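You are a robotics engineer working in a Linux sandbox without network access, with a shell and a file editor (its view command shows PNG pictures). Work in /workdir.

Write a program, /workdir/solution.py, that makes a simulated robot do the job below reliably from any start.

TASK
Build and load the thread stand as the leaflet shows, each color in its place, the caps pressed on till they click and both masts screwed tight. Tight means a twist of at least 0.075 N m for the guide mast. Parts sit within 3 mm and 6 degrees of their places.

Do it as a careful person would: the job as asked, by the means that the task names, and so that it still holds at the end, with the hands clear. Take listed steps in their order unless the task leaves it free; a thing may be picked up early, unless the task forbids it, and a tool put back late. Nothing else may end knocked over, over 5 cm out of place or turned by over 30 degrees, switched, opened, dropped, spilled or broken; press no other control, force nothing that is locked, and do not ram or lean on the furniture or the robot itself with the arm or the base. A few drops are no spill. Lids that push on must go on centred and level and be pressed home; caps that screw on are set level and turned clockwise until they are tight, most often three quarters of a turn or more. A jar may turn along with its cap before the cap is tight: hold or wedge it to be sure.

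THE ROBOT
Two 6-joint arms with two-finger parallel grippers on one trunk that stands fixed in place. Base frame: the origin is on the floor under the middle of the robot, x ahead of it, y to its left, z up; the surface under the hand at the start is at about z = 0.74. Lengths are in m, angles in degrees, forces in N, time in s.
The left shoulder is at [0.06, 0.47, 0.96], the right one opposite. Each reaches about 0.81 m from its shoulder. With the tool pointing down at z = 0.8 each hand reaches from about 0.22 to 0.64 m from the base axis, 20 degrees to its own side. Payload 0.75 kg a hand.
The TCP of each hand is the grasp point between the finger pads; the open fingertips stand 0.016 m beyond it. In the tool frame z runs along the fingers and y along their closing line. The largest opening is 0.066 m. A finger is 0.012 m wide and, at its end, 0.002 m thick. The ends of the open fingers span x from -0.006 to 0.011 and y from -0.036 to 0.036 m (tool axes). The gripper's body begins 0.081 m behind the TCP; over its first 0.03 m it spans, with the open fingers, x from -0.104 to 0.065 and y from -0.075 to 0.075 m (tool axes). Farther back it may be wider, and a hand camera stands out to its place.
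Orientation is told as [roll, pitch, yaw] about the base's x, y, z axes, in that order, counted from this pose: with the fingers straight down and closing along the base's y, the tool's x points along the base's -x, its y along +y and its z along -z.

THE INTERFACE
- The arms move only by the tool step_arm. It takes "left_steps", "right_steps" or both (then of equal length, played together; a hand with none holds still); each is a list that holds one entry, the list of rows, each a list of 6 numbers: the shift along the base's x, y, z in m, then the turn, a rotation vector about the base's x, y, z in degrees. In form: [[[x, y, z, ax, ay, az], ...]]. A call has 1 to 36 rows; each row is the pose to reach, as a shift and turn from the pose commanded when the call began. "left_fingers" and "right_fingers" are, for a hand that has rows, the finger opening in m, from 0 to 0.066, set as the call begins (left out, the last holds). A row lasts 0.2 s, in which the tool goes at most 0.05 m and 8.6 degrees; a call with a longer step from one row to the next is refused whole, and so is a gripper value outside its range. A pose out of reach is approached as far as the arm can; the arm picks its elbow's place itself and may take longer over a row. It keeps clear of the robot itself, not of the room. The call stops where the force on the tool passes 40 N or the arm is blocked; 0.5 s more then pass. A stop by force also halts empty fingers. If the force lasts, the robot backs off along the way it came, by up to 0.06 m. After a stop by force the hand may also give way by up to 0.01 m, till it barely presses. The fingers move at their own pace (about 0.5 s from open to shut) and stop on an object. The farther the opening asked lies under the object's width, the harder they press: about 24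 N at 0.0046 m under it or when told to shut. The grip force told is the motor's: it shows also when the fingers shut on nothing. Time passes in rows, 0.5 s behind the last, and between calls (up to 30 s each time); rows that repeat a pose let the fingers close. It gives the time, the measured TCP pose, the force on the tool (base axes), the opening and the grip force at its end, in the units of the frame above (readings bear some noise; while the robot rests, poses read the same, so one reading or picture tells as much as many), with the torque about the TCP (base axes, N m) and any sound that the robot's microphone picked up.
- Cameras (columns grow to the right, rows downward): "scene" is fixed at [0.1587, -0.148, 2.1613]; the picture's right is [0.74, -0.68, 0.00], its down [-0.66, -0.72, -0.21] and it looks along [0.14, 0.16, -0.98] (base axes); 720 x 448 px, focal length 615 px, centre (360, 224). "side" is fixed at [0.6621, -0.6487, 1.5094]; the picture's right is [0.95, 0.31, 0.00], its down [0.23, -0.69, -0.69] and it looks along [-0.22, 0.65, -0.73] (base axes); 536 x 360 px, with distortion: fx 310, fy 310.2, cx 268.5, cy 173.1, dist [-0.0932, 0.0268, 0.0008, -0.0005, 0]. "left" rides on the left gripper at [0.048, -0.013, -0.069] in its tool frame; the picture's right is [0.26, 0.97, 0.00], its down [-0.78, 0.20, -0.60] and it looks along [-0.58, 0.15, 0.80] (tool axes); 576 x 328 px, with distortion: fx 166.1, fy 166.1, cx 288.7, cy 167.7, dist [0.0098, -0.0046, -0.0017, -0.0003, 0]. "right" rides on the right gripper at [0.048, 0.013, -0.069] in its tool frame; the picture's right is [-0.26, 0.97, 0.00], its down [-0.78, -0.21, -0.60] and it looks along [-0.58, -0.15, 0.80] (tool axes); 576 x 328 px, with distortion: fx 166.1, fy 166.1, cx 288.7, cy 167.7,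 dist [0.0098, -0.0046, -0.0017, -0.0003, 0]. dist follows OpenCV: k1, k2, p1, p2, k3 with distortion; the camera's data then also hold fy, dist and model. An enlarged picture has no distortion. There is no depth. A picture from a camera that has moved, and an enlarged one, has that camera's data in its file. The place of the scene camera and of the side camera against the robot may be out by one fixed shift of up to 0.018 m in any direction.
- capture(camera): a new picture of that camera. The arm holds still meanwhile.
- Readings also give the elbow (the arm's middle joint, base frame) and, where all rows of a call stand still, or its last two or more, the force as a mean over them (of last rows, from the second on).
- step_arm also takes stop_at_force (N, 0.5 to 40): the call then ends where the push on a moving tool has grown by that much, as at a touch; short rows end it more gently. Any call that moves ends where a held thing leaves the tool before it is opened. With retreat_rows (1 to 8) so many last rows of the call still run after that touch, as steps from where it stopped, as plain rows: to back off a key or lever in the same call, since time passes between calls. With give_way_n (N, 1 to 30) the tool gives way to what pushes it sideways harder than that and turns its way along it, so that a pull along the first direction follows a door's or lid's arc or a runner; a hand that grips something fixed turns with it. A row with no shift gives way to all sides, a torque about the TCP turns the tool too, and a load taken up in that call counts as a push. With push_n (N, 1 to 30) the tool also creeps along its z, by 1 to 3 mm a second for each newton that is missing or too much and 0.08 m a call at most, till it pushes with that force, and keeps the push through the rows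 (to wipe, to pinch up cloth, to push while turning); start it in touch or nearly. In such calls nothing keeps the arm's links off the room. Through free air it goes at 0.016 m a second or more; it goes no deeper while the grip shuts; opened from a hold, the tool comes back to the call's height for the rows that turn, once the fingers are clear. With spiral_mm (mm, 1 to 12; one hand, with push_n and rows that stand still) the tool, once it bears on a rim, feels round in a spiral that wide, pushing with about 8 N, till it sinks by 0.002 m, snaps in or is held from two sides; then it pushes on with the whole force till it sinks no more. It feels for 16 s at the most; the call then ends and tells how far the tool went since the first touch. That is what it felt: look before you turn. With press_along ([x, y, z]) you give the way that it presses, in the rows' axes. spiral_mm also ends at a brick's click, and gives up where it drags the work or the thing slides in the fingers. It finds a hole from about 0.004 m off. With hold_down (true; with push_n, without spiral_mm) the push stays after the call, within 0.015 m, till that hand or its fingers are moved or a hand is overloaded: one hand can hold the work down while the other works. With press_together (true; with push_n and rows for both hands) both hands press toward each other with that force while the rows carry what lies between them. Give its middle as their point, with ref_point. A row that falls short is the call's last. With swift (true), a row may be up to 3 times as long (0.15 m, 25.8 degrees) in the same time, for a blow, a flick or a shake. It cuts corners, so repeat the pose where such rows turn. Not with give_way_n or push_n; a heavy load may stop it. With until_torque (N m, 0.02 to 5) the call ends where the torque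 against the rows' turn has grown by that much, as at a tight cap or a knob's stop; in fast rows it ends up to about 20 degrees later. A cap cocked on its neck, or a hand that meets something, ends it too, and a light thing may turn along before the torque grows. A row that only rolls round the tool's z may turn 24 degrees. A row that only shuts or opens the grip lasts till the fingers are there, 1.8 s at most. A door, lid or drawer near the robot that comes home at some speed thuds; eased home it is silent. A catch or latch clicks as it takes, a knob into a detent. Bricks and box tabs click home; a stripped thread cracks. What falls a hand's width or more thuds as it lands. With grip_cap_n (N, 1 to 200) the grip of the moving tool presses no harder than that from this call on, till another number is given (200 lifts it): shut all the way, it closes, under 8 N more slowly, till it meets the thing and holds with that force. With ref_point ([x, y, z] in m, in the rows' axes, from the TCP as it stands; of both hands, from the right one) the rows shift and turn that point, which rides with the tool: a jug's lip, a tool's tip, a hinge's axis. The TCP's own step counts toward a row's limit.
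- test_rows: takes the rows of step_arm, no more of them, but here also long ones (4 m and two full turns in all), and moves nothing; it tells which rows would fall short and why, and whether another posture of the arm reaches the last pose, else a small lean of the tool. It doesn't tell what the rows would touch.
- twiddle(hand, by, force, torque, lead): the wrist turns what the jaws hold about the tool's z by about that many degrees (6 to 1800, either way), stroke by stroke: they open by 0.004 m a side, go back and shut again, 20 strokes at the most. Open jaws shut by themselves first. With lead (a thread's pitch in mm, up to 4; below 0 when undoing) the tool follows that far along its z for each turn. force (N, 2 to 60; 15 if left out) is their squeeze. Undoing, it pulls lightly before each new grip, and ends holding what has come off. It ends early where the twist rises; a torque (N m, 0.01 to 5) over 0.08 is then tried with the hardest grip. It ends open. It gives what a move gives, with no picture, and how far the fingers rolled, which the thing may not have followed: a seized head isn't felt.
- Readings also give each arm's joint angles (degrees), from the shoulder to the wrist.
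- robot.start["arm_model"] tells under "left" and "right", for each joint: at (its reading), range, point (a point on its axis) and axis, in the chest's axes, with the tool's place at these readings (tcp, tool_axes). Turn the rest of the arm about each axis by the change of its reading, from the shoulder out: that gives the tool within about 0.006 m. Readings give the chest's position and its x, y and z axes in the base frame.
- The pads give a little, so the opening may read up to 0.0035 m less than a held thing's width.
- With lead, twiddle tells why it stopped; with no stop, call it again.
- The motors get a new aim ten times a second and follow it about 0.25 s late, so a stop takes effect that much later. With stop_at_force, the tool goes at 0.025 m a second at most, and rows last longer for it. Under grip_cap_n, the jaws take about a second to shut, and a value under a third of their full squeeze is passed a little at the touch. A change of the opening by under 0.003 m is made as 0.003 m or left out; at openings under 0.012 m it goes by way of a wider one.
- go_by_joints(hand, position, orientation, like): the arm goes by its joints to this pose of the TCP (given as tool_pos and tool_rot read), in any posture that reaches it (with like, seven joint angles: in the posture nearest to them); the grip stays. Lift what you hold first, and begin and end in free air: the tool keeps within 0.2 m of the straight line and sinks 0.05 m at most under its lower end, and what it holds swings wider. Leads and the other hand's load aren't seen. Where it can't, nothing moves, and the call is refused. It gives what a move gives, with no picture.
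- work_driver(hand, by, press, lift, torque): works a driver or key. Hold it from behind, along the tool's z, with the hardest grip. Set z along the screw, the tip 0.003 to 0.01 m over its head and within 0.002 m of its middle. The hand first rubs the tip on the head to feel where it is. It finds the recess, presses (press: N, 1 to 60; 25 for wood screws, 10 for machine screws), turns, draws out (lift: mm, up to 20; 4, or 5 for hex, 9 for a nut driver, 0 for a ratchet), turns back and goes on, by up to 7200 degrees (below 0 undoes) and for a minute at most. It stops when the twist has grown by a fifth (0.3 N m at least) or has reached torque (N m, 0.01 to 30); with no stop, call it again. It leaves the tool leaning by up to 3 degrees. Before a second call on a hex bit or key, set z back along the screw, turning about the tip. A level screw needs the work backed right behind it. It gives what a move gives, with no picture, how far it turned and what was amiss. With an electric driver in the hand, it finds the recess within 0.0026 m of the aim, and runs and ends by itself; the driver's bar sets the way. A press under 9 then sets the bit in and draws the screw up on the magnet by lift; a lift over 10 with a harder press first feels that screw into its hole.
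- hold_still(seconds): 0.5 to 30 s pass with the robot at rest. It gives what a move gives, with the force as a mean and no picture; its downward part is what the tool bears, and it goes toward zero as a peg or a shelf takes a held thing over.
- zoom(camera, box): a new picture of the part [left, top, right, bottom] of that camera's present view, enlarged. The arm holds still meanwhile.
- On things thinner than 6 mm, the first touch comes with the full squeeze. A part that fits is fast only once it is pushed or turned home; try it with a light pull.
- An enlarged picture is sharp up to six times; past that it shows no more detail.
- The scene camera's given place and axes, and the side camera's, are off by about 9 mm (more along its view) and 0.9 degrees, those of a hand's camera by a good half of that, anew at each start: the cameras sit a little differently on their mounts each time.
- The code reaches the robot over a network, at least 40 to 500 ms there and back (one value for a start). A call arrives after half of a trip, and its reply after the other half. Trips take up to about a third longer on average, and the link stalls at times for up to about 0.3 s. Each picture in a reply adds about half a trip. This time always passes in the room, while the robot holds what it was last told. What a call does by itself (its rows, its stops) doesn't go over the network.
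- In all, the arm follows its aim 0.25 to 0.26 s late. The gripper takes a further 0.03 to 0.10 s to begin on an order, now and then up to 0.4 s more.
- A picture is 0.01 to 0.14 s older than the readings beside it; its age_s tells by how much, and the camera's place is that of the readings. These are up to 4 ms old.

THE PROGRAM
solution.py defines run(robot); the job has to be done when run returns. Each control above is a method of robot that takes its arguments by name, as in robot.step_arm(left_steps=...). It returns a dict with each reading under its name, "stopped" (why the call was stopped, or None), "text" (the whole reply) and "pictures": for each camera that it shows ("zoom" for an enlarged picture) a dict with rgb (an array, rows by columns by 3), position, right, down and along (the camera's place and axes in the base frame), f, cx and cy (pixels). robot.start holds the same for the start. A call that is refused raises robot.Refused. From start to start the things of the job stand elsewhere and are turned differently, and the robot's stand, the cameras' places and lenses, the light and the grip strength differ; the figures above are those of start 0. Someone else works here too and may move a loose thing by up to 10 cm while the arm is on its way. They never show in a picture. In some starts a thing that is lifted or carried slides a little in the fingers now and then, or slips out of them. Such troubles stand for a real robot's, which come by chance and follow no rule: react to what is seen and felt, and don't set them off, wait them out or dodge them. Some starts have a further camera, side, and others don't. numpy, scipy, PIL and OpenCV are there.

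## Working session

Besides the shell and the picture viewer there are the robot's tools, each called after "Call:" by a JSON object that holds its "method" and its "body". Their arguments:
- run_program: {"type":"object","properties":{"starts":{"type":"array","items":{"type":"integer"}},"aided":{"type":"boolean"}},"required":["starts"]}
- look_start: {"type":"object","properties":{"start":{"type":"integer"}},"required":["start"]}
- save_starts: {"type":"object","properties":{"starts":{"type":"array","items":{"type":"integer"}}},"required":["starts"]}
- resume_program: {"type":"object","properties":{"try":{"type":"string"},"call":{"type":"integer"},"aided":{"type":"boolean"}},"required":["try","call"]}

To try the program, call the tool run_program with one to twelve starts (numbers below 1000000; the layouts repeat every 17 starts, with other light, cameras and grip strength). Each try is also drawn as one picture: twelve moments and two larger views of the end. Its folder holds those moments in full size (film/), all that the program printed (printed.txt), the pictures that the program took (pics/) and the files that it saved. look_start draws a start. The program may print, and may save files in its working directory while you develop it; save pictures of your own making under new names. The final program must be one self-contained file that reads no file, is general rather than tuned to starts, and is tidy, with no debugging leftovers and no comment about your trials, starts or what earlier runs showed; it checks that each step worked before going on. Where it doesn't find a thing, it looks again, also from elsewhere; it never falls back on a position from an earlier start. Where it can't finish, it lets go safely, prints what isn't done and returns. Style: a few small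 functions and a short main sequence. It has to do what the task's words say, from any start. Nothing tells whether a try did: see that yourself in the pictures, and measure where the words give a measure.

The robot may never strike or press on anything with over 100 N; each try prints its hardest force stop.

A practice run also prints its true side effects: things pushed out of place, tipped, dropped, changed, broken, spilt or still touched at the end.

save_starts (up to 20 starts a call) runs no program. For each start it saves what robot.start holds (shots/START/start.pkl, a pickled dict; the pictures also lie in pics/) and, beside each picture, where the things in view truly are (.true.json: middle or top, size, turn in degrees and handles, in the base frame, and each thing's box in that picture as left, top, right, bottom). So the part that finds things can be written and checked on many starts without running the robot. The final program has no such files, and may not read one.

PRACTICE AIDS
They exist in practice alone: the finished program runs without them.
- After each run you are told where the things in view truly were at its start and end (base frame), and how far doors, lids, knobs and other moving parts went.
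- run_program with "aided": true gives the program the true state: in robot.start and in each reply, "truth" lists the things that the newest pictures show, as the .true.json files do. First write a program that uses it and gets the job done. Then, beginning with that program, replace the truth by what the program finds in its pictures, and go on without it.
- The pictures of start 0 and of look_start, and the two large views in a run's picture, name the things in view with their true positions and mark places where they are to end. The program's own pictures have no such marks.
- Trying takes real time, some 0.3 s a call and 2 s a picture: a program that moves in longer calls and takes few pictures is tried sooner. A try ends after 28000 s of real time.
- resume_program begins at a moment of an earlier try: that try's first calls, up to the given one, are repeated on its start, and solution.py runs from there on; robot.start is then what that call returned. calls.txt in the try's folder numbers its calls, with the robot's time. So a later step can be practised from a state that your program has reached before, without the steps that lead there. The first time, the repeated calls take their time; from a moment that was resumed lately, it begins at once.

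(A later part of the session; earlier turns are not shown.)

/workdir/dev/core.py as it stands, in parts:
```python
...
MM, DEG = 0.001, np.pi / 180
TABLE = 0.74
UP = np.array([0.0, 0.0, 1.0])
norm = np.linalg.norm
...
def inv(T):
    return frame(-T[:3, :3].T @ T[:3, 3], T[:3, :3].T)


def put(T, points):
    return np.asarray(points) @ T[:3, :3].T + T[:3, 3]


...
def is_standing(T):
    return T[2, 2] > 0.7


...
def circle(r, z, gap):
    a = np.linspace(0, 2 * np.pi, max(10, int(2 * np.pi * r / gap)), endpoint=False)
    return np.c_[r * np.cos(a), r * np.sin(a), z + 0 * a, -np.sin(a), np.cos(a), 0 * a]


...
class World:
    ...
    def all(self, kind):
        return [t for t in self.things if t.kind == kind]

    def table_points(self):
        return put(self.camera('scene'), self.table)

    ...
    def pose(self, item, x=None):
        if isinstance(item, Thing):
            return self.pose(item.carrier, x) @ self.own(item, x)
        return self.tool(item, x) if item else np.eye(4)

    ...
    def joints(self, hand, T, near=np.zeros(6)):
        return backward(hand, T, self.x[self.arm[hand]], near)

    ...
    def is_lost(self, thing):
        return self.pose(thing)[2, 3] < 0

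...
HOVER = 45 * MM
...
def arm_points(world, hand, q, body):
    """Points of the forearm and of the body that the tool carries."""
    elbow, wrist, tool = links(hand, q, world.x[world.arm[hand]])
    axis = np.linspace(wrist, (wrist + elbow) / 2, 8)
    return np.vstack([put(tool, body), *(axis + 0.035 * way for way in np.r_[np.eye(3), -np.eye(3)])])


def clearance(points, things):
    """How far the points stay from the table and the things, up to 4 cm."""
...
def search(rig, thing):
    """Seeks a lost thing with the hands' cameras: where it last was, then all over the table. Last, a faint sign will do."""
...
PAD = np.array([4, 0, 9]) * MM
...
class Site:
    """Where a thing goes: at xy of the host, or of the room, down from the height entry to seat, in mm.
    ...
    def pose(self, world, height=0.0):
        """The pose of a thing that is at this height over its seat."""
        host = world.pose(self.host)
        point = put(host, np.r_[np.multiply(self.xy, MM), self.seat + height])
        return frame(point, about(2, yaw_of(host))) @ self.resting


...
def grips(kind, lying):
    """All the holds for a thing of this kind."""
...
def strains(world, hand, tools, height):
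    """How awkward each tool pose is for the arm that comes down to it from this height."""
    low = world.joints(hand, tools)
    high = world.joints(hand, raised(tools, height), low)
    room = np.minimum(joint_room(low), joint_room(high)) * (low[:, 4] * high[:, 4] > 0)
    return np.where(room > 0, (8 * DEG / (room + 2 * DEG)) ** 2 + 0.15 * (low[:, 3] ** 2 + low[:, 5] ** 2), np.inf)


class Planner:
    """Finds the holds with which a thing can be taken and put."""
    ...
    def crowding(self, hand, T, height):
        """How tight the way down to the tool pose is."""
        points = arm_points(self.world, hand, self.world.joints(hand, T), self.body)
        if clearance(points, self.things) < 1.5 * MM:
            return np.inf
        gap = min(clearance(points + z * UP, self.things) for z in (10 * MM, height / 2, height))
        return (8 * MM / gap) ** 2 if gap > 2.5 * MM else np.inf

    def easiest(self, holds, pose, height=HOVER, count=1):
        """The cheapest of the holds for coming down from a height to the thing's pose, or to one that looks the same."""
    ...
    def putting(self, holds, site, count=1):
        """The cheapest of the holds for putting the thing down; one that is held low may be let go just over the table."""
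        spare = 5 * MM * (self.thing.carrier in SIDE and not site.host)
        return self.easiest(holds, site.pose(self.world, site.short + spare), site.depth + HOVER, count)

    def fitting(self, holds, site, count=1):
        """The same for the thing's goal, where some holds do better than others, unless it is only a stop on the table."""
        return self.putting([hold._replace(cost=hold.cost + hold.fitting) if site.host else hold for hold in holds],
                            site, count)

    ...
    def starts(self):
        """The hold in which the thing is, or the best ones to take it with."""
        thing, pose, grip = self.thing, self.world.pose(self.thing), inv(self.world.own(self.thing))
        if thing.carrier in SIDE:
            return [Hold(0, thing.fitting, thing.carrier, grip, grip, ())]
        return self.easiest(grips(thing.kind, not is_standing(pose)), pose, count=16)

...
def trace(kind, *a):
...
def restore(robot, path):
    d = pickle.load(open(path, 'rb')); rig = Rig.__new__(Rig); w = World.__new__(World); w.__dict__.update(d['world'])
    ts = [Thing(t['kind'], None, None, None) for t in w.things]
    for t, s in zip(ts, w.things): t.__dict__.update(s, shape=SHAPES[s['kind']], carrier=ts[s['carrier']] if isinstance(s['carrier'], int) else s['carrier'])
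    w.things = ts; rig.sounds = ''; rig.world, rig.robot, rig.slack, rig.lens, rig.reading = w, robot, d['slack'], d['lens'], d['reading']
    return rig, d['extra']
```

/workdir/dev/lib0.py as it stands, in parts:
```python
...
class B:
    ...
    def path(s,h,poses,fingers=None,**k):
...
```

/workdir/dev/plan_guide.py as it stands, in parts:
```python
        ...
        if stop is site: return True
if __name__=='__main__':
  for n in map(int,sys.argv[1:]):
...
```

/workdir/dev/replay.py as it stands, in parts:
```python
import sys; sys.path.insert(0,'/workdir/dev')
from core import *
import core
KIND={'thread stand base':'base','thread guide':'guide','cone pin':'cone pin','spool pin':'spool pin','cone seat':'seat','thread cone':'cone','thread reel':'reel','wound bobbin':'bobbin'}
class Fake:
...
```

```bash
cd /workdir && ( (python dev/ck.py 051_start177 343; python dev/ck.py 051_start180 117; python dev/ck.py 051_start179 955) 2>&1 | grep -v "^CK" & python dev/ck.py 051_start182 699 2>&1 | grep -v "^CK"; wait ); sed -n 864,876p runs/051_start179/trace.txt | cut -c1-120
```

```text
resume at call 699
resume at call 343
resume at call 117
resume at call 955
DROP guide at [551.4 -94.6 967.6] call 933
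#934 TEXT ['heard: thud']
Trying again, as it was dropped.
   see 546 #938 r guide n186 sh 0.26 sur 1.8 d[1.8 -0.2 2.5] r[0.7 1.9 -0.0]
   see 547 #940 r guide n132 sh 0.31 sur 1.0 d[-0.2 -0.4 -3.1] r[0.5 -0.2 0.1]
   see 548 #942 r guide n235 sh 0.27 sur 1.5 d[-0.2 1.4 3.0] r[-0.8 0.7 0.2]
   see 549 #953 s base n193 sh 0.81 sur 0.5 d[0.2 -0.1 2.0] r[-0.0 0.0 0.1]
   see 550 #953 s block n141 sh 0.73 sur 1.1 d[0.8 0.1 4.3] r[-0.0 -0.1 0.0]
#953 scan guide |138,99,106,89,87
   see 551 #953 s guide n211 sh 1.00 sur 2.1 d[-0.2 0.1 -4.7] r[-0.4 1.9 0.1]
   see 552 #955 r base n104 sh 0.89 sur 0.7 d[0.0 -0.2 0.4] r[-0.0 -0.1 0.0]
   see 553 #957 r guide n202 sh 0.97 sur 2.5 d[0.4 0.7 -5.7] r[0.7 -1.9 0.0]
Trying again, as no hand can bring the guide to its place.
```

```bash
cd /workdir && cat > /tmp/cases.py <<'E'
import sys; sys.path.insert(0,'/workdir/dev')
from replay import *
np.set_printoptions(precision=3,suppress=True)
CASES={'177':('051_start177/ck_343','spool pin'),'180':('051_start180/ck_117','cone pin'),'182':('051_start182/ck_699','cap'),'179':('051_start179/ck_955','guide'),'178':('051_start178/ck_206','seat')}
def case(k):
    f,kind=CASES[k]
    rig,_=restore(None,f'/workdir/runs/{f}.pkl'); w=rig.world
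    ts=[t for t in w.all(kind) if not t.carrier and not t.done]
    th=([t for t in ts if not is_standing(w.pose(t))] or ts)[0]
    return rig,w,th
def draw(w,th,extra=()):
    im=np.full((420,520,3),255,np.uint8); c=w.pose(th)[:2,3]
    px=lambda p:(np.c_[260-(p[:,1]-c[1])*1000,210-(p[:,0]-c[0])*1000]).astype(int)
    for p in px(w.table_points()): cv2.circle(im,tuple(map(int,p)),1,(200,200,200),-1)
    for t in sorted(w.things,key=lambda t:t is th):
        if w.is_lost(t): continue
        for s in t.shape.surfaces:
            P=put(w.pose(t),s); h=int(np.clip((P[:,2].max()-TABLE)*1400,0,255))
            cv2.polylines(im,[cv2.convexHull(px(P).astype(np.int32))],True,(0,0,255) if t is th else (255-h,h//2,0),1)
    for P in extra:
        for p in px(P): cv2.circle(im,tuple(map(int,p)),1,(0,160,0),-1)
    return im
if __name__=='__main__':
    ims=[]
    for k in ('177','180','182','179'):
        rig,w,th=case(k); print(k,th,w.pose(th)[:3,3],w.pose(th)[:3,2]); ims.append(draw(w,th))
    cv2.imwrite('/tmp/a.png',np.vstack([np.hstack(ims[:2]),np.hstack(ims[2:])]))
E
python /tmp/cases.py
```

```text
177 spool pin [ 0.625 -0.046  0.739] [-0.355 -0.934 -0.05 ]Traceback (most recent call last):
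  File "/tmp/cases.py", line 26, in <module>
    rig,w,th=case(k); print(k,th,w.pose(th)[:3,3],w.pose(th)[:3,2]); ims.append(draw(w,th))
                                                                                ~~~~^^^^^^
  File "/tmp/cases.py", line 18, in draw
    P=put(w.pose(t),s); h=int(np.clip((P[:,2].max()-TABLE)*1400,0,255))
                                       ~~~~~~~~~~^^
    return umr_maximum(a, axis, None, out, keepdims, initial, where)
ValueError: zero-size array to reduction operation maximum which has no identity
```

View /tmp/a.png

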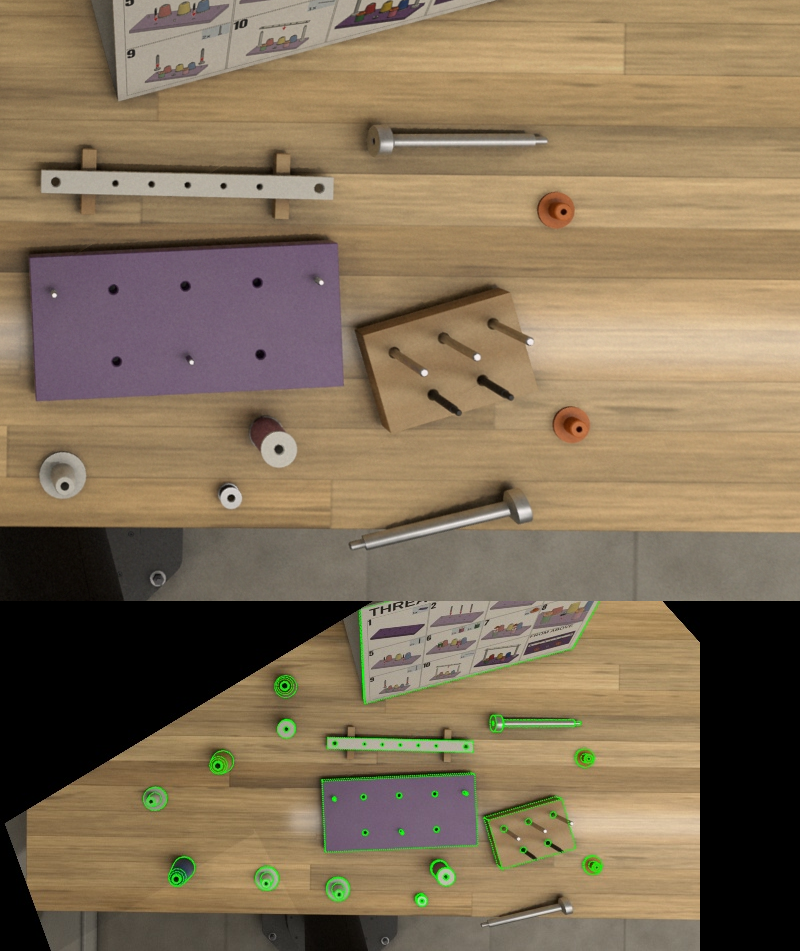

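```bash
cd /workdir && sed -i 's/        for s in t.shape.surfaces:/        for s in [s for s in t.shape.surfaces if len(s)]:/' /tmp/cases.py && python /tmp/cases.py
```

```text
177 spool pin [ 0.625 -0.046  0.739] [-0.355 -0.934 -0.05 ]
180 cone pin [ 0.603 -0.244  0.719] [-0.933  0.359 -0.009]
182 cap [ 0.527 -0.164  0.755] [-0.572  0.507 -0.645]
179 guide [ 0.583 -0.1    0.744] [0.055 0.006 0.998]
```

View /tmp/a.png

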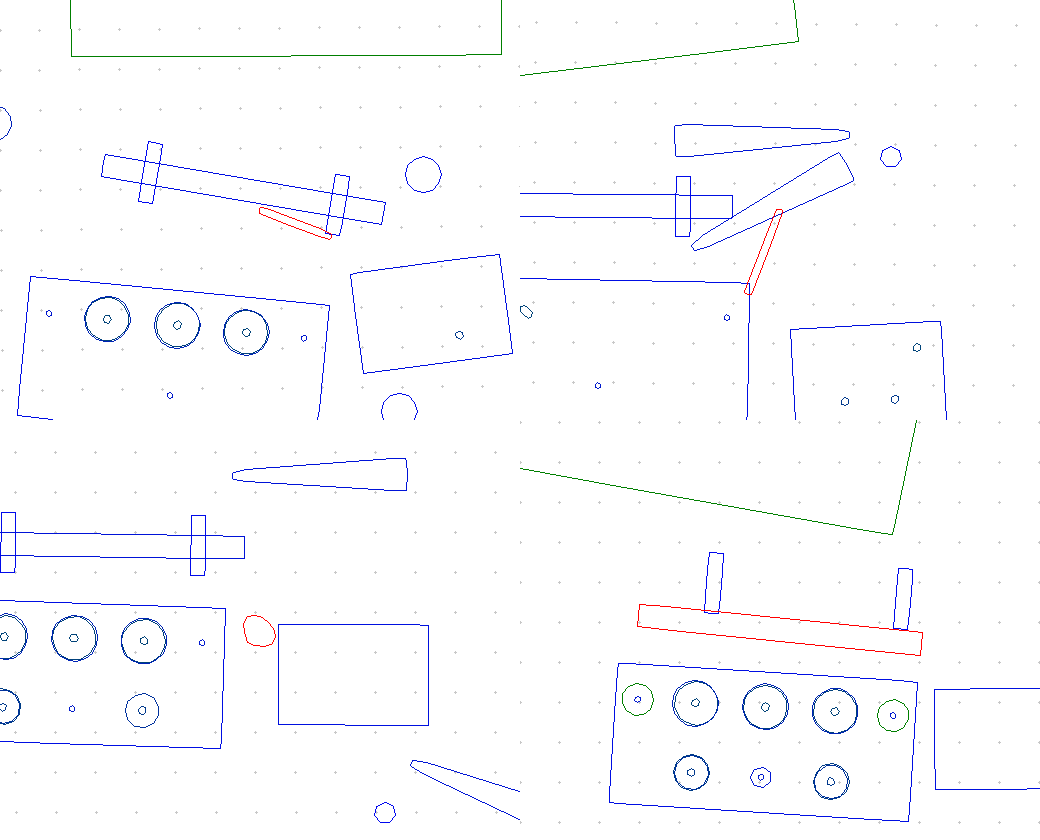

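```bash
cd /workdir && cat > /tmp/why.py <<'E'
import sys; sys.path.insert(0,'/tmp')
from cases import *
from collections import Counter
def why(w,th,holds):
    P=Planner(w,th); pose=w.pose(th); C=Counter(); best=[]
    for h in holds:
        tools=pose@P.turns@h.grip
        c=h.cost+8*tools[:,2,1]**2; s=strains(w,h.hand,tools,HOVER)
        low=(tools[:,2,:3]@P.corners.T).min(1)+tools[:,2,3]
        for i in np.argsort(c+s)[:4]:
            if not np.isfinite(s[i]): C['reach']+=1; continue
            if low[i]<TABLE-.5*MM: C['table']+=1; continue
            pts=arm_points(w,h.hand,w.joints(h.hand,tools[i]),P.body)
            gaps={str(t):clearance(pts+10*UP*0,[(t.shape,put(w.pose(t),t.shape.middle),inv(w.pose(t)))]) if True else 0 for t in w.things if t is not th and not w.is_lost(t) and norm((w.pose(t)-pose)[:2,3])<.3}
            floor=pts[:,2].min()-TABLE+2*MM
            gaps={k:g for k,g in gaps.items() if g<min(floor-1e-6,1.5*MM)}
            if gaps:
                C[' '.join(sorted(gaps))]+=1; best.append((min(gaps.values())/MM,h.hand,round(float(c[i]+s[i]),1),list(gaps)))
            else: C['ok' if np.isfinite(P.crowding(h.hand,tools[i],HOVER)) else 'way']+=1
    print(C.most_common(9)); print(sorted(best)[::-1][:4])
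if __name__=='__main__':
  for k in sys.argv[1:]:
    rig,w,th=case(k); print(k,th,len(Planner(w,th).starts()))
    why(w,th,grips(th.kind,not is_standing(w.pose(th))))
E
time python /tmp/why.py 177 182 179; ls runs/051_start180/see_008[456]*
```

```text
177 spool pin 0
[('reach', 2370), ('table', 798)]
[]
182 cap 0
[('reach', 196), ('table', 164)]
[]
179 guide 16
[('reach', 9128), ('table', 1242), ('rests', 185), ('mast rests', 76), ('mast', 50), ('ok', 49), ('blue cone cone pin', 43), ('block rests', 40), ('base block rests', 29)]
[(np.float64(1.494234056757196), 'right', 10.0, ['mast']), (np.float64(1.4904014108917387), 'right', 10.2, ['mast']), (np.float64(1.1763561042771875), 'right', 3.8, ['blue cone']), (np.float64(1.0947252708995574), 'right', 10.0, ['rests'])]
runs/051_start180/see_0084.jpg
runs/051_start180/see_0085.jpg
runs/051_start180/see_0086.jpg
real	0m8.435s
user	0m8.715s
sys	0m0.060s
```

```bash
cd /workdir && python - <<'E'
import cv2,numpy as np,glob
fs=sorted(glob.glob('runs/051_start180/see_008[46]*'))
ims=[cv2.imread(f) for f in fs]; ims=[cv2.resize(i,(int(i.shape[1]*420/i.shape[0]),420)) for i in ims]
cv2.imwrite('/tmp/b.png',np.hstack(ims))
E
sed -n 129,132p runs/051_start180/trace.txt; grep -n "^TABLE\|TABLE =" src/*
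```

```text
#113 scan cone pin |65,64,53,109L,55L,69L,63L,62L
   see 84 #113 s cone_pin n32 sh 0.72 sur 0.8 d[0.3 0.8 0.1] r[1.1 0.2 0.0]
   see 85 #115 r base n256 sh 0.72 sur 1.3 d[0.2 -0.3 1.1] r[0.0 -0.1 -0.0]
   see 86 #117 r cone_pin n83 sh 0.66 sur 6.0 d[24.3 -11.9 -18.4] r[0.2 0.9 -0.1] MOVED 60
src/10_geometry.py:18:TABLE = 0.74
```

View /tmp/b.png

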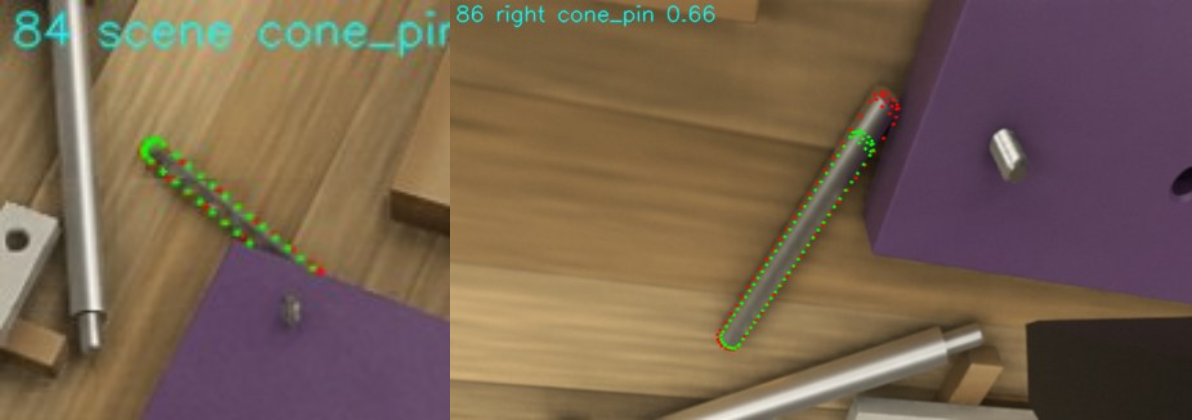

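```bash
cd /workdir && sed -n 386,404p runs/051_start177/trace.txt | grep -i "pin\|scan" | cut -c1-120; sed -n 802,817p runs/051_start182/trace.txt | grep -i "cap" | cut -c1-120; cat > /tmp/p179.py <<'E'
import sys; sys.path.insert(0,'/tmp')
from cases import *
rig,w,th=case('179'); base=w.all('base')[0]; site=Site(base,(35,0),196,182)
P=Planner(w,th); st=P.starts()
d=lambda h:'%s %.1f s%.0f t%.0f'%(h.hand[0],h.cost,put(h.grip,PAD)[1]/MM,np.degrees(np.arccos(-h.grip[2,2])))
print([d(h) for h in st]); print('direct',P.fitting(st,site))
ends=P.fitting(grips('guide',False),site,8); print([d(h) for h in ends])
stops=list(islice(P.stops(site,False),150)); print(len(stops))
print([(bool(P.easiest(ends,s.pose(w))),bool(P.putting(st,s))) for s in stops[::10]])
print(np.array([s.pose(w)[:2,3] for s in stops[::10]]).T)
print(w.pose(th))
E
python /tmp/p179.py; sed -n 876,900p runs/051_start179/trace.txt | grep guide | cut -c1-120
```

```text
DROP spool pin at [518.1 -40.6 928.5] call 322
#338 scan spool pin |69,58,60,58,114L,77L,58L,60L
   see 273 #338 s spool_pin n84 sh 0.61 sur 1.2 d[0.3 -1.2 0.0] r[-1.7 0.2 0.0]
   rethink spool pin d[4.2 -2.0 77.9] r[178.4 0.0 4.1] sh 0.73 -> 0.85 merit x1.37
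   see 275 #343 r spool_pin n112 sh 0.85 sur 1.0 d[4.0 2.0 -1.9] r[-1.5 3.1 -0.0]
DROP cap at [492.2 -129.7 847.8] call 675
   see 482 #680 r cap n188 sh 0.18 sur 1.6 d[0.3 0.6 -2.2] r[2.7 1.0 0.0]
   see 483 #682 r cap n179 sh 0.28 sur 1.2 d[0.5 -0.1 -3.4] r[1.1 0.9 -0.0]
   see 484 #684 r cap n146 sh 0.24 sur 2.4 d[1.4 -0.6 -3.4] r[-1.6 3.5 0.0]
#694 scan cap |65,64,136L,91L,86L,82L
   see 491 #694 s cap n42 sh 0.75 sur 0.9 d[1.1 -0.7 0.3] r[-7.3 -4.3 4.5]
   see 493 #699 r cap n143 sh 0.82 sur 0.6 d[-0.4 -0.8 0.9] r[-1.9 0.5 0.0]
['r 6.5 s-65 t15', 'r 7.3 s-65 t15', 'r 7.8 s-64 t15', 'r 8.6 s-65 t15', 'r 9.4 s-133 t40', 'r 10.1 s-1 t30', 'r 10.6 s-66 t47', 'r 10.7 s-1 t30', 'r 10.8 s-36 t40', 'r 10.9 s-33 t40', 'r 10.9 s-66 t40', 'r 11.6 s-36 t30', 'r 11.8 s-36 t47', 'r 12.0 s-66 t53', 'r 12.3 s-35 t15', 'r 12.6 s-66 t30']
direct [Hold(cost=np.float64(10.977876255401279), fitting=1.193386501736111, hand='right', grip=array([[-0.   , -1.   ,  0.   ,  0.   ],
       [-0.966,  0.   ,  0.259, -0.064],
       [-0.259,  0.   , -0.966,  0.018],
       [ 0.   ,  0.   ,  0.   ,  1.   ]]), squared=array([[-0.   , -1.   ,  0.   ,  0.   ],
       [-0.966,  0.   ,  0.259, -0.064],
       [-0.259,  0.   , -0.966,  0.018],
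       [ 0.   ,  0.   ,  0.   ,  1.   ]]), tools=(array([[-0.341, -0.94 ,  0.034,  0.578],
       [-0.91 ,  0.339,  0.238, -0.163],
       [-0.235,  0.05 , -0.971,  0.762],
       [ 0.   ,  0.   ,  0.   ,  1.   ]]), array([[-0.061, -0.998,  0.016,  0.502],
       [-0.964,  0.063,  0.258, -0.148],
       [-0.259,  0.   , -0.966,  0.939],
       [ 0.   ,  0.   ,  0.   ,  1.   ]])))]
['r 2.5 s-35 t0', 'r 2.7 s-65 t0', 'r 3.5 s1 t15', 'r 3.5 s2 t15', 'r 3.7 s2 t30', 'r 3.8 s-34 t15', 'l 3.8 s-63 t47', 'r 3.8 s-35 t0']
150
[(False, True), (False, True), (False, True), (False, False), (False, True), (False, False), (False, False), (False, True), (False, True), (False, False), (False, False), (False, False), (False, True), (False, False), (False, True)]
[[ 0.35   0.31   0.31   0.431  0.311  0.471  0.551  0.431  0.391  0.511  0.471  0.551  0.431  0.591  0.311]
 [-0.079 -0.119 -0.159  0.121  0.041  0.161  0.161  0.161  0.161  0.201  0.201  0.201  0.201  0.201  0.161]]
[[ 0.993  0.101  0.055  0.583]
 [-0.101  0.995  0.006 -0.1  ]
 [-0.054 -0.011  0.998  0.744]
 [ 0.     0.     0.     1.   ]]
Trying again, as no hand can bring the guide to its place.
   see 555 #967 s guide n211 sh 1.00 sur 1.0 d[-0.0 -0.2 1.4] r[-0.0 0.4 -0.0]
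   see 558 #971 r guide n211 sh 0.96 sur 1.1 d[0.5 -0.4 -0.5] r[-0.0 -0.5 0.0]
Trying again, as no hand can bring the guide to its place.
   see 560 #981 s guide n211 sh 1.00 sur 0.8 d[0.0 -0.2 1.4] r[-0.0 0.3 -0.0]
   see 563 #985 r guide n206 sh 0.96 sur 0.9 d[1.0 -0.6 -0.1] r[-0.0 -0.3 -0.0]
Trying again, as no hand can bring the guide to its place.
   see 565 #995 s guide n211 sh 1.00 sur 0.7 d[0.0 -0.1 1.3] r[-0.0 0.2 -0.0]
   see 568 #999 r guide n206 sh 0.97 sur 0.8 d[0.6 -0.2 -0.2] r[-0.0 -0.2 0.1]
Trying again, as no hand can bring the guide to its place.
   see 570 #1009 s guide n211 sh 1.00 sur 0.6 d[0.0 -0.1 1.2] r[-0.0 0.2 -0.0]
   see 573 #1013 r guide n206 sh 0.97 sur 0.7 d[0.7 -0.1 0.1] r[-0.0 -0.2 0.0]
Trying again, as no hand can bring the guide to its place.
```

```bash
cd /workdir && grep -n "GRIPS" src/* | cut -c1-150; grep -n "def is_standing" -A3 src/*; sed -n '/^class Rig/,$p' src/60_robot.py; grep -n "DROP guide" -A8 runs/051_start185/trace.txt | cut -c1-120; cat dev/t_drop.py
```

```text
src/70_plan.py:7:GRIPS = {'cone pin': (54, 8, 24), 'spool pin': (48, 8, 24), 'seat': (21, 20.5, 38), 'cone': (37, 37, 54),
src/70_plan.py:41:            finger_shape((GRIPS[kind][1] + 4) * MM).distance(points).min() > 0)
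src/70_plan.py:47:    shape, height = SHAPES[kind], GRIPS[kind][0]
src/70_plan.py:88:        self.body = hand_shape(GRIPS[thing.kind][2] * MM).points
src/75_handle.py:9:    return 0.6 < (rig.world.width[hand] / MM + 1.3) / GRIPS[thing.kind][1] < 1.35
src/75_handle.py:18:        rig.fingers(hand, GRIPS[thing.kind][2] * MM)
src/75_handle.py:37:    reach(rig, hand, hold.tools[0], max(HOVER, above), GRIPS[thing.kind][2] * MM)
src/75_handle.py:136:    rig.fingers(hand, GRIPS[thing.kind][2] * MM)
src/77_fasten.py:26:    world, (height, _, opening) = rig.world, GRIPS['mast']
src/80_job.py:34:    world, opening = rig.world, GRIPS[thing.kind][2] * MM
src/80_job.py:108:            if t.kind in GRIPS and not t.carrier and t is not thing}
src/80_job.py:209:        undone = [str(t) for t in rig.world.things if t.kind in GRIPS and not t.done]
src/10_geometry.py:67:def is_standing(T):
src/10_geometry.py-68-    return T[2, 2] > 0.7
src/10_geometry.py-69-
src/10_geometry.py-70-
class Rig:
    """The robot together with the estimate of its world."""

    def __init__(self, robot):
        self.robot, start = robot, robot.start
        self.lens = {name: start['pictures'][name] for name in ('scene', 'left', 'right')}
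        self.world = World(camera_pose(self.lens['scene']))
        self.slack, self.sounds = {hand: np.zeros(6) for hand in SIDE}, ''
        self.take(start)
        for hand in SIDE:
            self.world.mount[hand] = inv(forward(hand, self.world.q[hand])) @ camera_pose(self.lens[hand])

    def take(self, reply):
        """Takes in the readings of a reply."""
        self.reading = reply
        self.sounds += str(reply.get('heard', ''))
        for hand, side in SIDE.items():
            R = Rotation.from_euler('xyz', reply[hand + '_tool_rot'], degrees=True).as_matrix() @ DOWN
            coarse = np.delete(reply[hand + '_joint angles'], 2) * DEG * [-side, 1, 1, -side, 1, -side]
            self.world.moved(hand, polish(hand, frame(reply[hand + '_tool_pos'], R), coarse))
            self.world.width[hand] = reply[hand + '_width']
        return reply

    def call(self, tool, **arguments):
        try:
            return self.take(getattr(self.robot, tool)(**arguments))
        except self.robot.Refused as refusal:
            raise Failed(f'{tool} was refused: {refusal}')

    def drive(self, hand, path, width=None, pace=1.0, touching=False, **options):
        """Moves through joint readings, with the commands led by what friction will hold back."""
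        world, commands = self.world, []
        at, slack = world.q[hand], self.slack[hand]
        before = at + SAG + slack
        for q in path:
            lead = np.where(abs(q - at) > 0.01 * DEG, np.sign(q - at) * PLAY, np.clip(slack, -PLAY, PLAY))
            first, last = at + SAG + slack, q + SAG + lead
            if abs(lead - slack).max() > 0.3 * DEG and abs(q - at).max() < 6 * DEG:
                commands += list(np.linspace(first, at + SAG + lead, 1 + row_count(hand, first, at + SAG + lead, 1))[1:])
                first = commands[-1]
            commands += list(np.linspace(first, last, 1 + row_count(hand, first, last, pace))[1:])
            at, slack = q, lead
        commands.append(commands[-1])
        if width is not None:
            options[hand + '_fingers'] = float(width)
        for i in range(0, len(commands), 36):
            rows = [row(forward(hand, before), forward(hand, c)) for c in commands[i:i + 36]]
            reply = self.call('step_arm', **{hand + '_steps': [rows]}, **options)
            before = commands[i:i + 36][-1]
            lag = before - SAG - world.q[hand]
            trace('drive', hand, lag, at - world.q[hand], reply)  # DEV
            short = 'leant' in reply['text'] or ('out of reach' in reply['text'] and abs(lag).max() > 4 * DEG)
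            if reply['stopped'] or short:
                self.slack[hand] = -SAG
                raise Failed(f"the {hand} arm was held up ({reply['stopped'] or 'it fell short'})")
        self.slack[hand] = lag if touching else slack + 0.4 * (lag - slack)
        return reply

    def swing(self, hand, q):
        """Takes the wrist through lying straight: by the joints, which is safer, or else in rows."""
        side, T = SIDE[hand], forward(hand, q + SAG)
        try:
            reply = self.call('go_by_joints', hand=hand, position=T[:3, 3].tolist(),
                              orientation=Rotation.from_matrix(T[:3, :3] @ DOWN).as_euler('xyz', degrees=True).tolist(),
                              like=np.insert(q / DEG * [-side, 1, 1, -side, 1, -side], 2, 0).tolist())
        except Failed:
            trace('refused', fmt(self.world.q[hand] / DEG), fmt(q / DEG))  # DEV
            reply = self.drive(hand, [q])
        self.slack[hand] = q - self.world.q[hand]
        trace('swung', hand, fmt(self.slack[hand] / DEG))  # DEV
        if reply['stopped']:
            raise Failed(f'the {hand} wrist could not be turned over')

    def fingers(self, hand, width):
        """Sets the opening and gives the one that is reached."""
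        if self.call('step_arm', **{hand + '_steps': [[[0.0] * 6] * 3], hand + '_fingers': float(width)})['stopped']:
            raise Failed(f'the {hand} fingers were stopped')
        return self.world.width[hand]

    def picture(self, camera, points=None, margin=0.0):
        """An enlarged picture around points of the world, or the whole view."""
        lens, world = self.lens[camera], self.world
        size = np.array(lens['rgb'].shape[1::-1])
        middle, half = size / 2, size / 2
        if points is not None:
            seen = put(inv(world.camera(camera)), points)
            depth = np.maximum(seen[:, 2:], 0.02)
            uv = np.array([lens['cx'], lens['cy']]) + lens['f'] * seen[:, :2] / depth
            low = np.clip((uv - lens['f'] * margin / depth).min(0), 0, size)
            high = np.clip((uv + lens['f'] * margin / depth).max(0), 0, size)
            half = size / 2 * np.clip(((high - low) / size).max(), 1 / 6, 1)
            middle = np.clip((low + high) / 2, half, size - half)
        corners = [int(round(v)) for v in np.r_[middle - half, middle + half]]
        return view_of(camera, self.robot.zoom(camera=camera, box=corners)['pictures']['zoom'])


def polish(hand, T, q):
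    """The joints near q that give the pose T as read, which is finer than the angles as read."""
    scale = np.r_[[1 / (0.05 * MM)] * 3, [1 / (0.03 * DEG)] * 3]
    for _ in range(2):
        off, J = jacobian(lambda q: scale * untwist(inv(T) @ forward(hand, q)), q)
        q = q - np.linalg.solve(J.T @ J + np.eye(6) / DEG ** 2, J.T @ off)
    return q


def row(origin, T):
    turned = Rotation.from_matrix(T[:3, :3] @ origin[:3, :3].T).as_rotvec(degrees=True)
    return [float(v) for v in np.r_[T[:3, 3] - origin[:3, 3], turned]]


def row_count(hand, a, b, pace):
    poses = [forward(hand, q) for q in np.linspace(a, b, 7)]
    steps = np.array([untwist(inv(p) @ n) for p, n in zip(poses, poses[1:])]) * 6
    most = max(norm(steps[:, :3], axis=1).max() / 0.045, norm(steps[:, 3:], axis=1).max() / (8 * DEG),
               abs(b - a).max() / (14 * DEG))
    return int(most / pace) + 1

879:DROP guide at [596.7 -38.1 925.9] call 932
880-#933 TEXT ['heard: thud']
881-Trying again, as it was dropped.
882-   see 558 #937 r guide n223 sh 0.32 sur 3.0 d[0.5 -0.1 10.5] r[0.3 -2.1 -0.1]
883-   see 559 #939 r guide n177 sh 0.46 sur 4.0 d[5.2 0.9 -4.2] r[-1.5 -0.2 -0.4]
884-   see 560 #941 s base n153 sh 0.94 sur 1.8 d[-1.7 0.3 3.2] r[0.0 -0.2 0.1]
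885-   see 561 #941 s guide n228 sh 0.07 sur 0.9 d[0.5 0.2 -0.6] r[0.3 -1.0 -0.0]
886-   see 562 #941 s cap n90 sh 0.88 sur 1.6 d[0.7 0.3 1.0] r[0.6 -0.5 -0.0]
887-   see 563 #941 s cap n91 sh 0.88 sur 1.0 d[-0.1 -0.4 0.8] r[0.4 -0.5 0.0]

# ---- deliberate drops
_lower, _drive, _bring = lower, Rig.drive, bring
DR = {}
def lower(rig, thing, hold, site):
    if 'rng' not in DR:
        DR['rng'] = rng = np.random.default_rng(int(abs(sum(rig.robot.start['left_tool_pos']) + sum(rig.robot.start['right_ft_force'])) * 1e4))
        kinds = ['cone pin', 'seat', 'cone', 'spool pin', 'reel', 'cap', 'bobbin', 'mast', 'guide']
        p = np.array(DROP_P, float)
        DR['plan'] = list(rng.choice(kinds, DROP_N, replace=False, p=p / p.sum()))
    rng = DR['rng']
    if thing.kind in DR['plan'] and rng.random() < 1.01 / sum(not t.done for t in rig.world.all(thing.kind)):
        DR['plan'].remove(thing.kind); DR['armed'] = thing
    return _lower(rig, thing, hold, site)
def drive(rig, hand, path, *a, **k):
    thing = DR.get('armed')
    if thing is None or thing.carrier != hand: return _drive(rig, hand, path, *a, **k)
    DR['armed'] = None; corners = [rig.world.q[hand], *path]
    dense = np.vstack([np.linspace(a, b, 2 + int(abs(b - a).max() / (2 * DEG)))[1:] for a, b in zip(corners, corners[1:])])
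    n = max(1, int(DR['rng'].uniform(0, 0.9) * len(dense)))
    _drive(rig, hand, [*dense[:n:3], dense[n - 1]])
    print('DROP', thing, 'at', fmt(put(rig.world.pose(thing), thing.shape.middle) / MM), 'call', TR['calls'])
    _drive(rig, hand, [dense[min(n + 2, len(dense) - 1)]], min(OPEN, rig.world.width[hand] + 0.03))
    rig.fingers(hand, 0)
    raise Failed('it was dropped')
Rig.drive = drive
def bring(rig, thing, site, fasten=None):
    try: _bring(rig, thing, site, fasten)
    except Failed as e:
        if thing.kind in ('cone pin', 'spool pin', 'mast', 'guide') or thing.carrier in SIDE: raise
        print('SKIP', thing, e)
DROP_P, DROP_N = [1.5, 1.5, 2, 1, 1.5, 1, 1, 2, 3], 4
```

```bash
cd /workdir && python - <<'E'
import glob,re,numpy as np
v=[]
for f in sorted(glob.glob('runs/04[0237]*/trace.txt')):
    L=open(f).read().splitlines()
    held=False
    for l in L:
        if 'grip guide' in l: held=True
        m=re.search(r'see \d+ #\d+ (\w) guide n(\d+) sh ([\d.]+)',l)
        if m: last=(float(m[3]),m[1],f[5:-10],held); v.append(last)
    # the looks after letting go
    for i,l in enumerate(L):
        if 'left guide' in l:
            print(f[5:-10][-3:],[re.search(r'sh ([\d.]+)',x)[1] for x in L[max(i-10,0):i] if ' guide n' in x][-2:],end='; ')
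print(); print(sorted(x for x in v if not x[3])[:12])
E
```

```text
103 ['0.97', '0.97']; 105 ['0.93', '0.99']; 108 ['0.95', '0.96']; 115 ['0.92', '0.83']; 118 ['0.94', '0.74']; 135 ['0.94', '0.94']; 144 ['0.98', '0.97']; 145 ['0.98', '0.94']; 146 ['0.95', '0.90']; 149 ['0.82', '0.86']; 151 ['0.91', '0.72']; 152 ['0.90', '0.93']; 154 ['0.97', '0.83']; 155 ['0.92', '0.74']; 158 ['0.95', '0.89']; 165 ['0.89', '0.90']; 168 ['0.87', '0.83']; 169 ['0.96', '0.92']; 170 ['0.94', '0.98']; 171 ['0.89', '0.87']; 172 ['0.76', '0.89']; 172 ['0.97', '0.71']; 172 ['0.97', '0.64']; 173 ['0.96', '0.97']; 174 ['0.89', '0.86']; 175 ['0.88', '0.74']; 
[(0.6, 'r', '042_start149', False), (0.7, 'l', '042_start155', False), (0.73, 'r', '042_start149', False), (0.76, 'r', '042_start152', False), (0.76, 'r', '042_start152', False), (0.77, 'r', '047_start171', False), (0.78, 'r', '040_start103', False), (0.78, 'r', '040_start115', False), (0.78, 'r', '040_start135', False), (0.78, 'r', '042_start151', False), (0.78, 's', '047_start165', False), (0.78, 's', '047_start168', False)]
```

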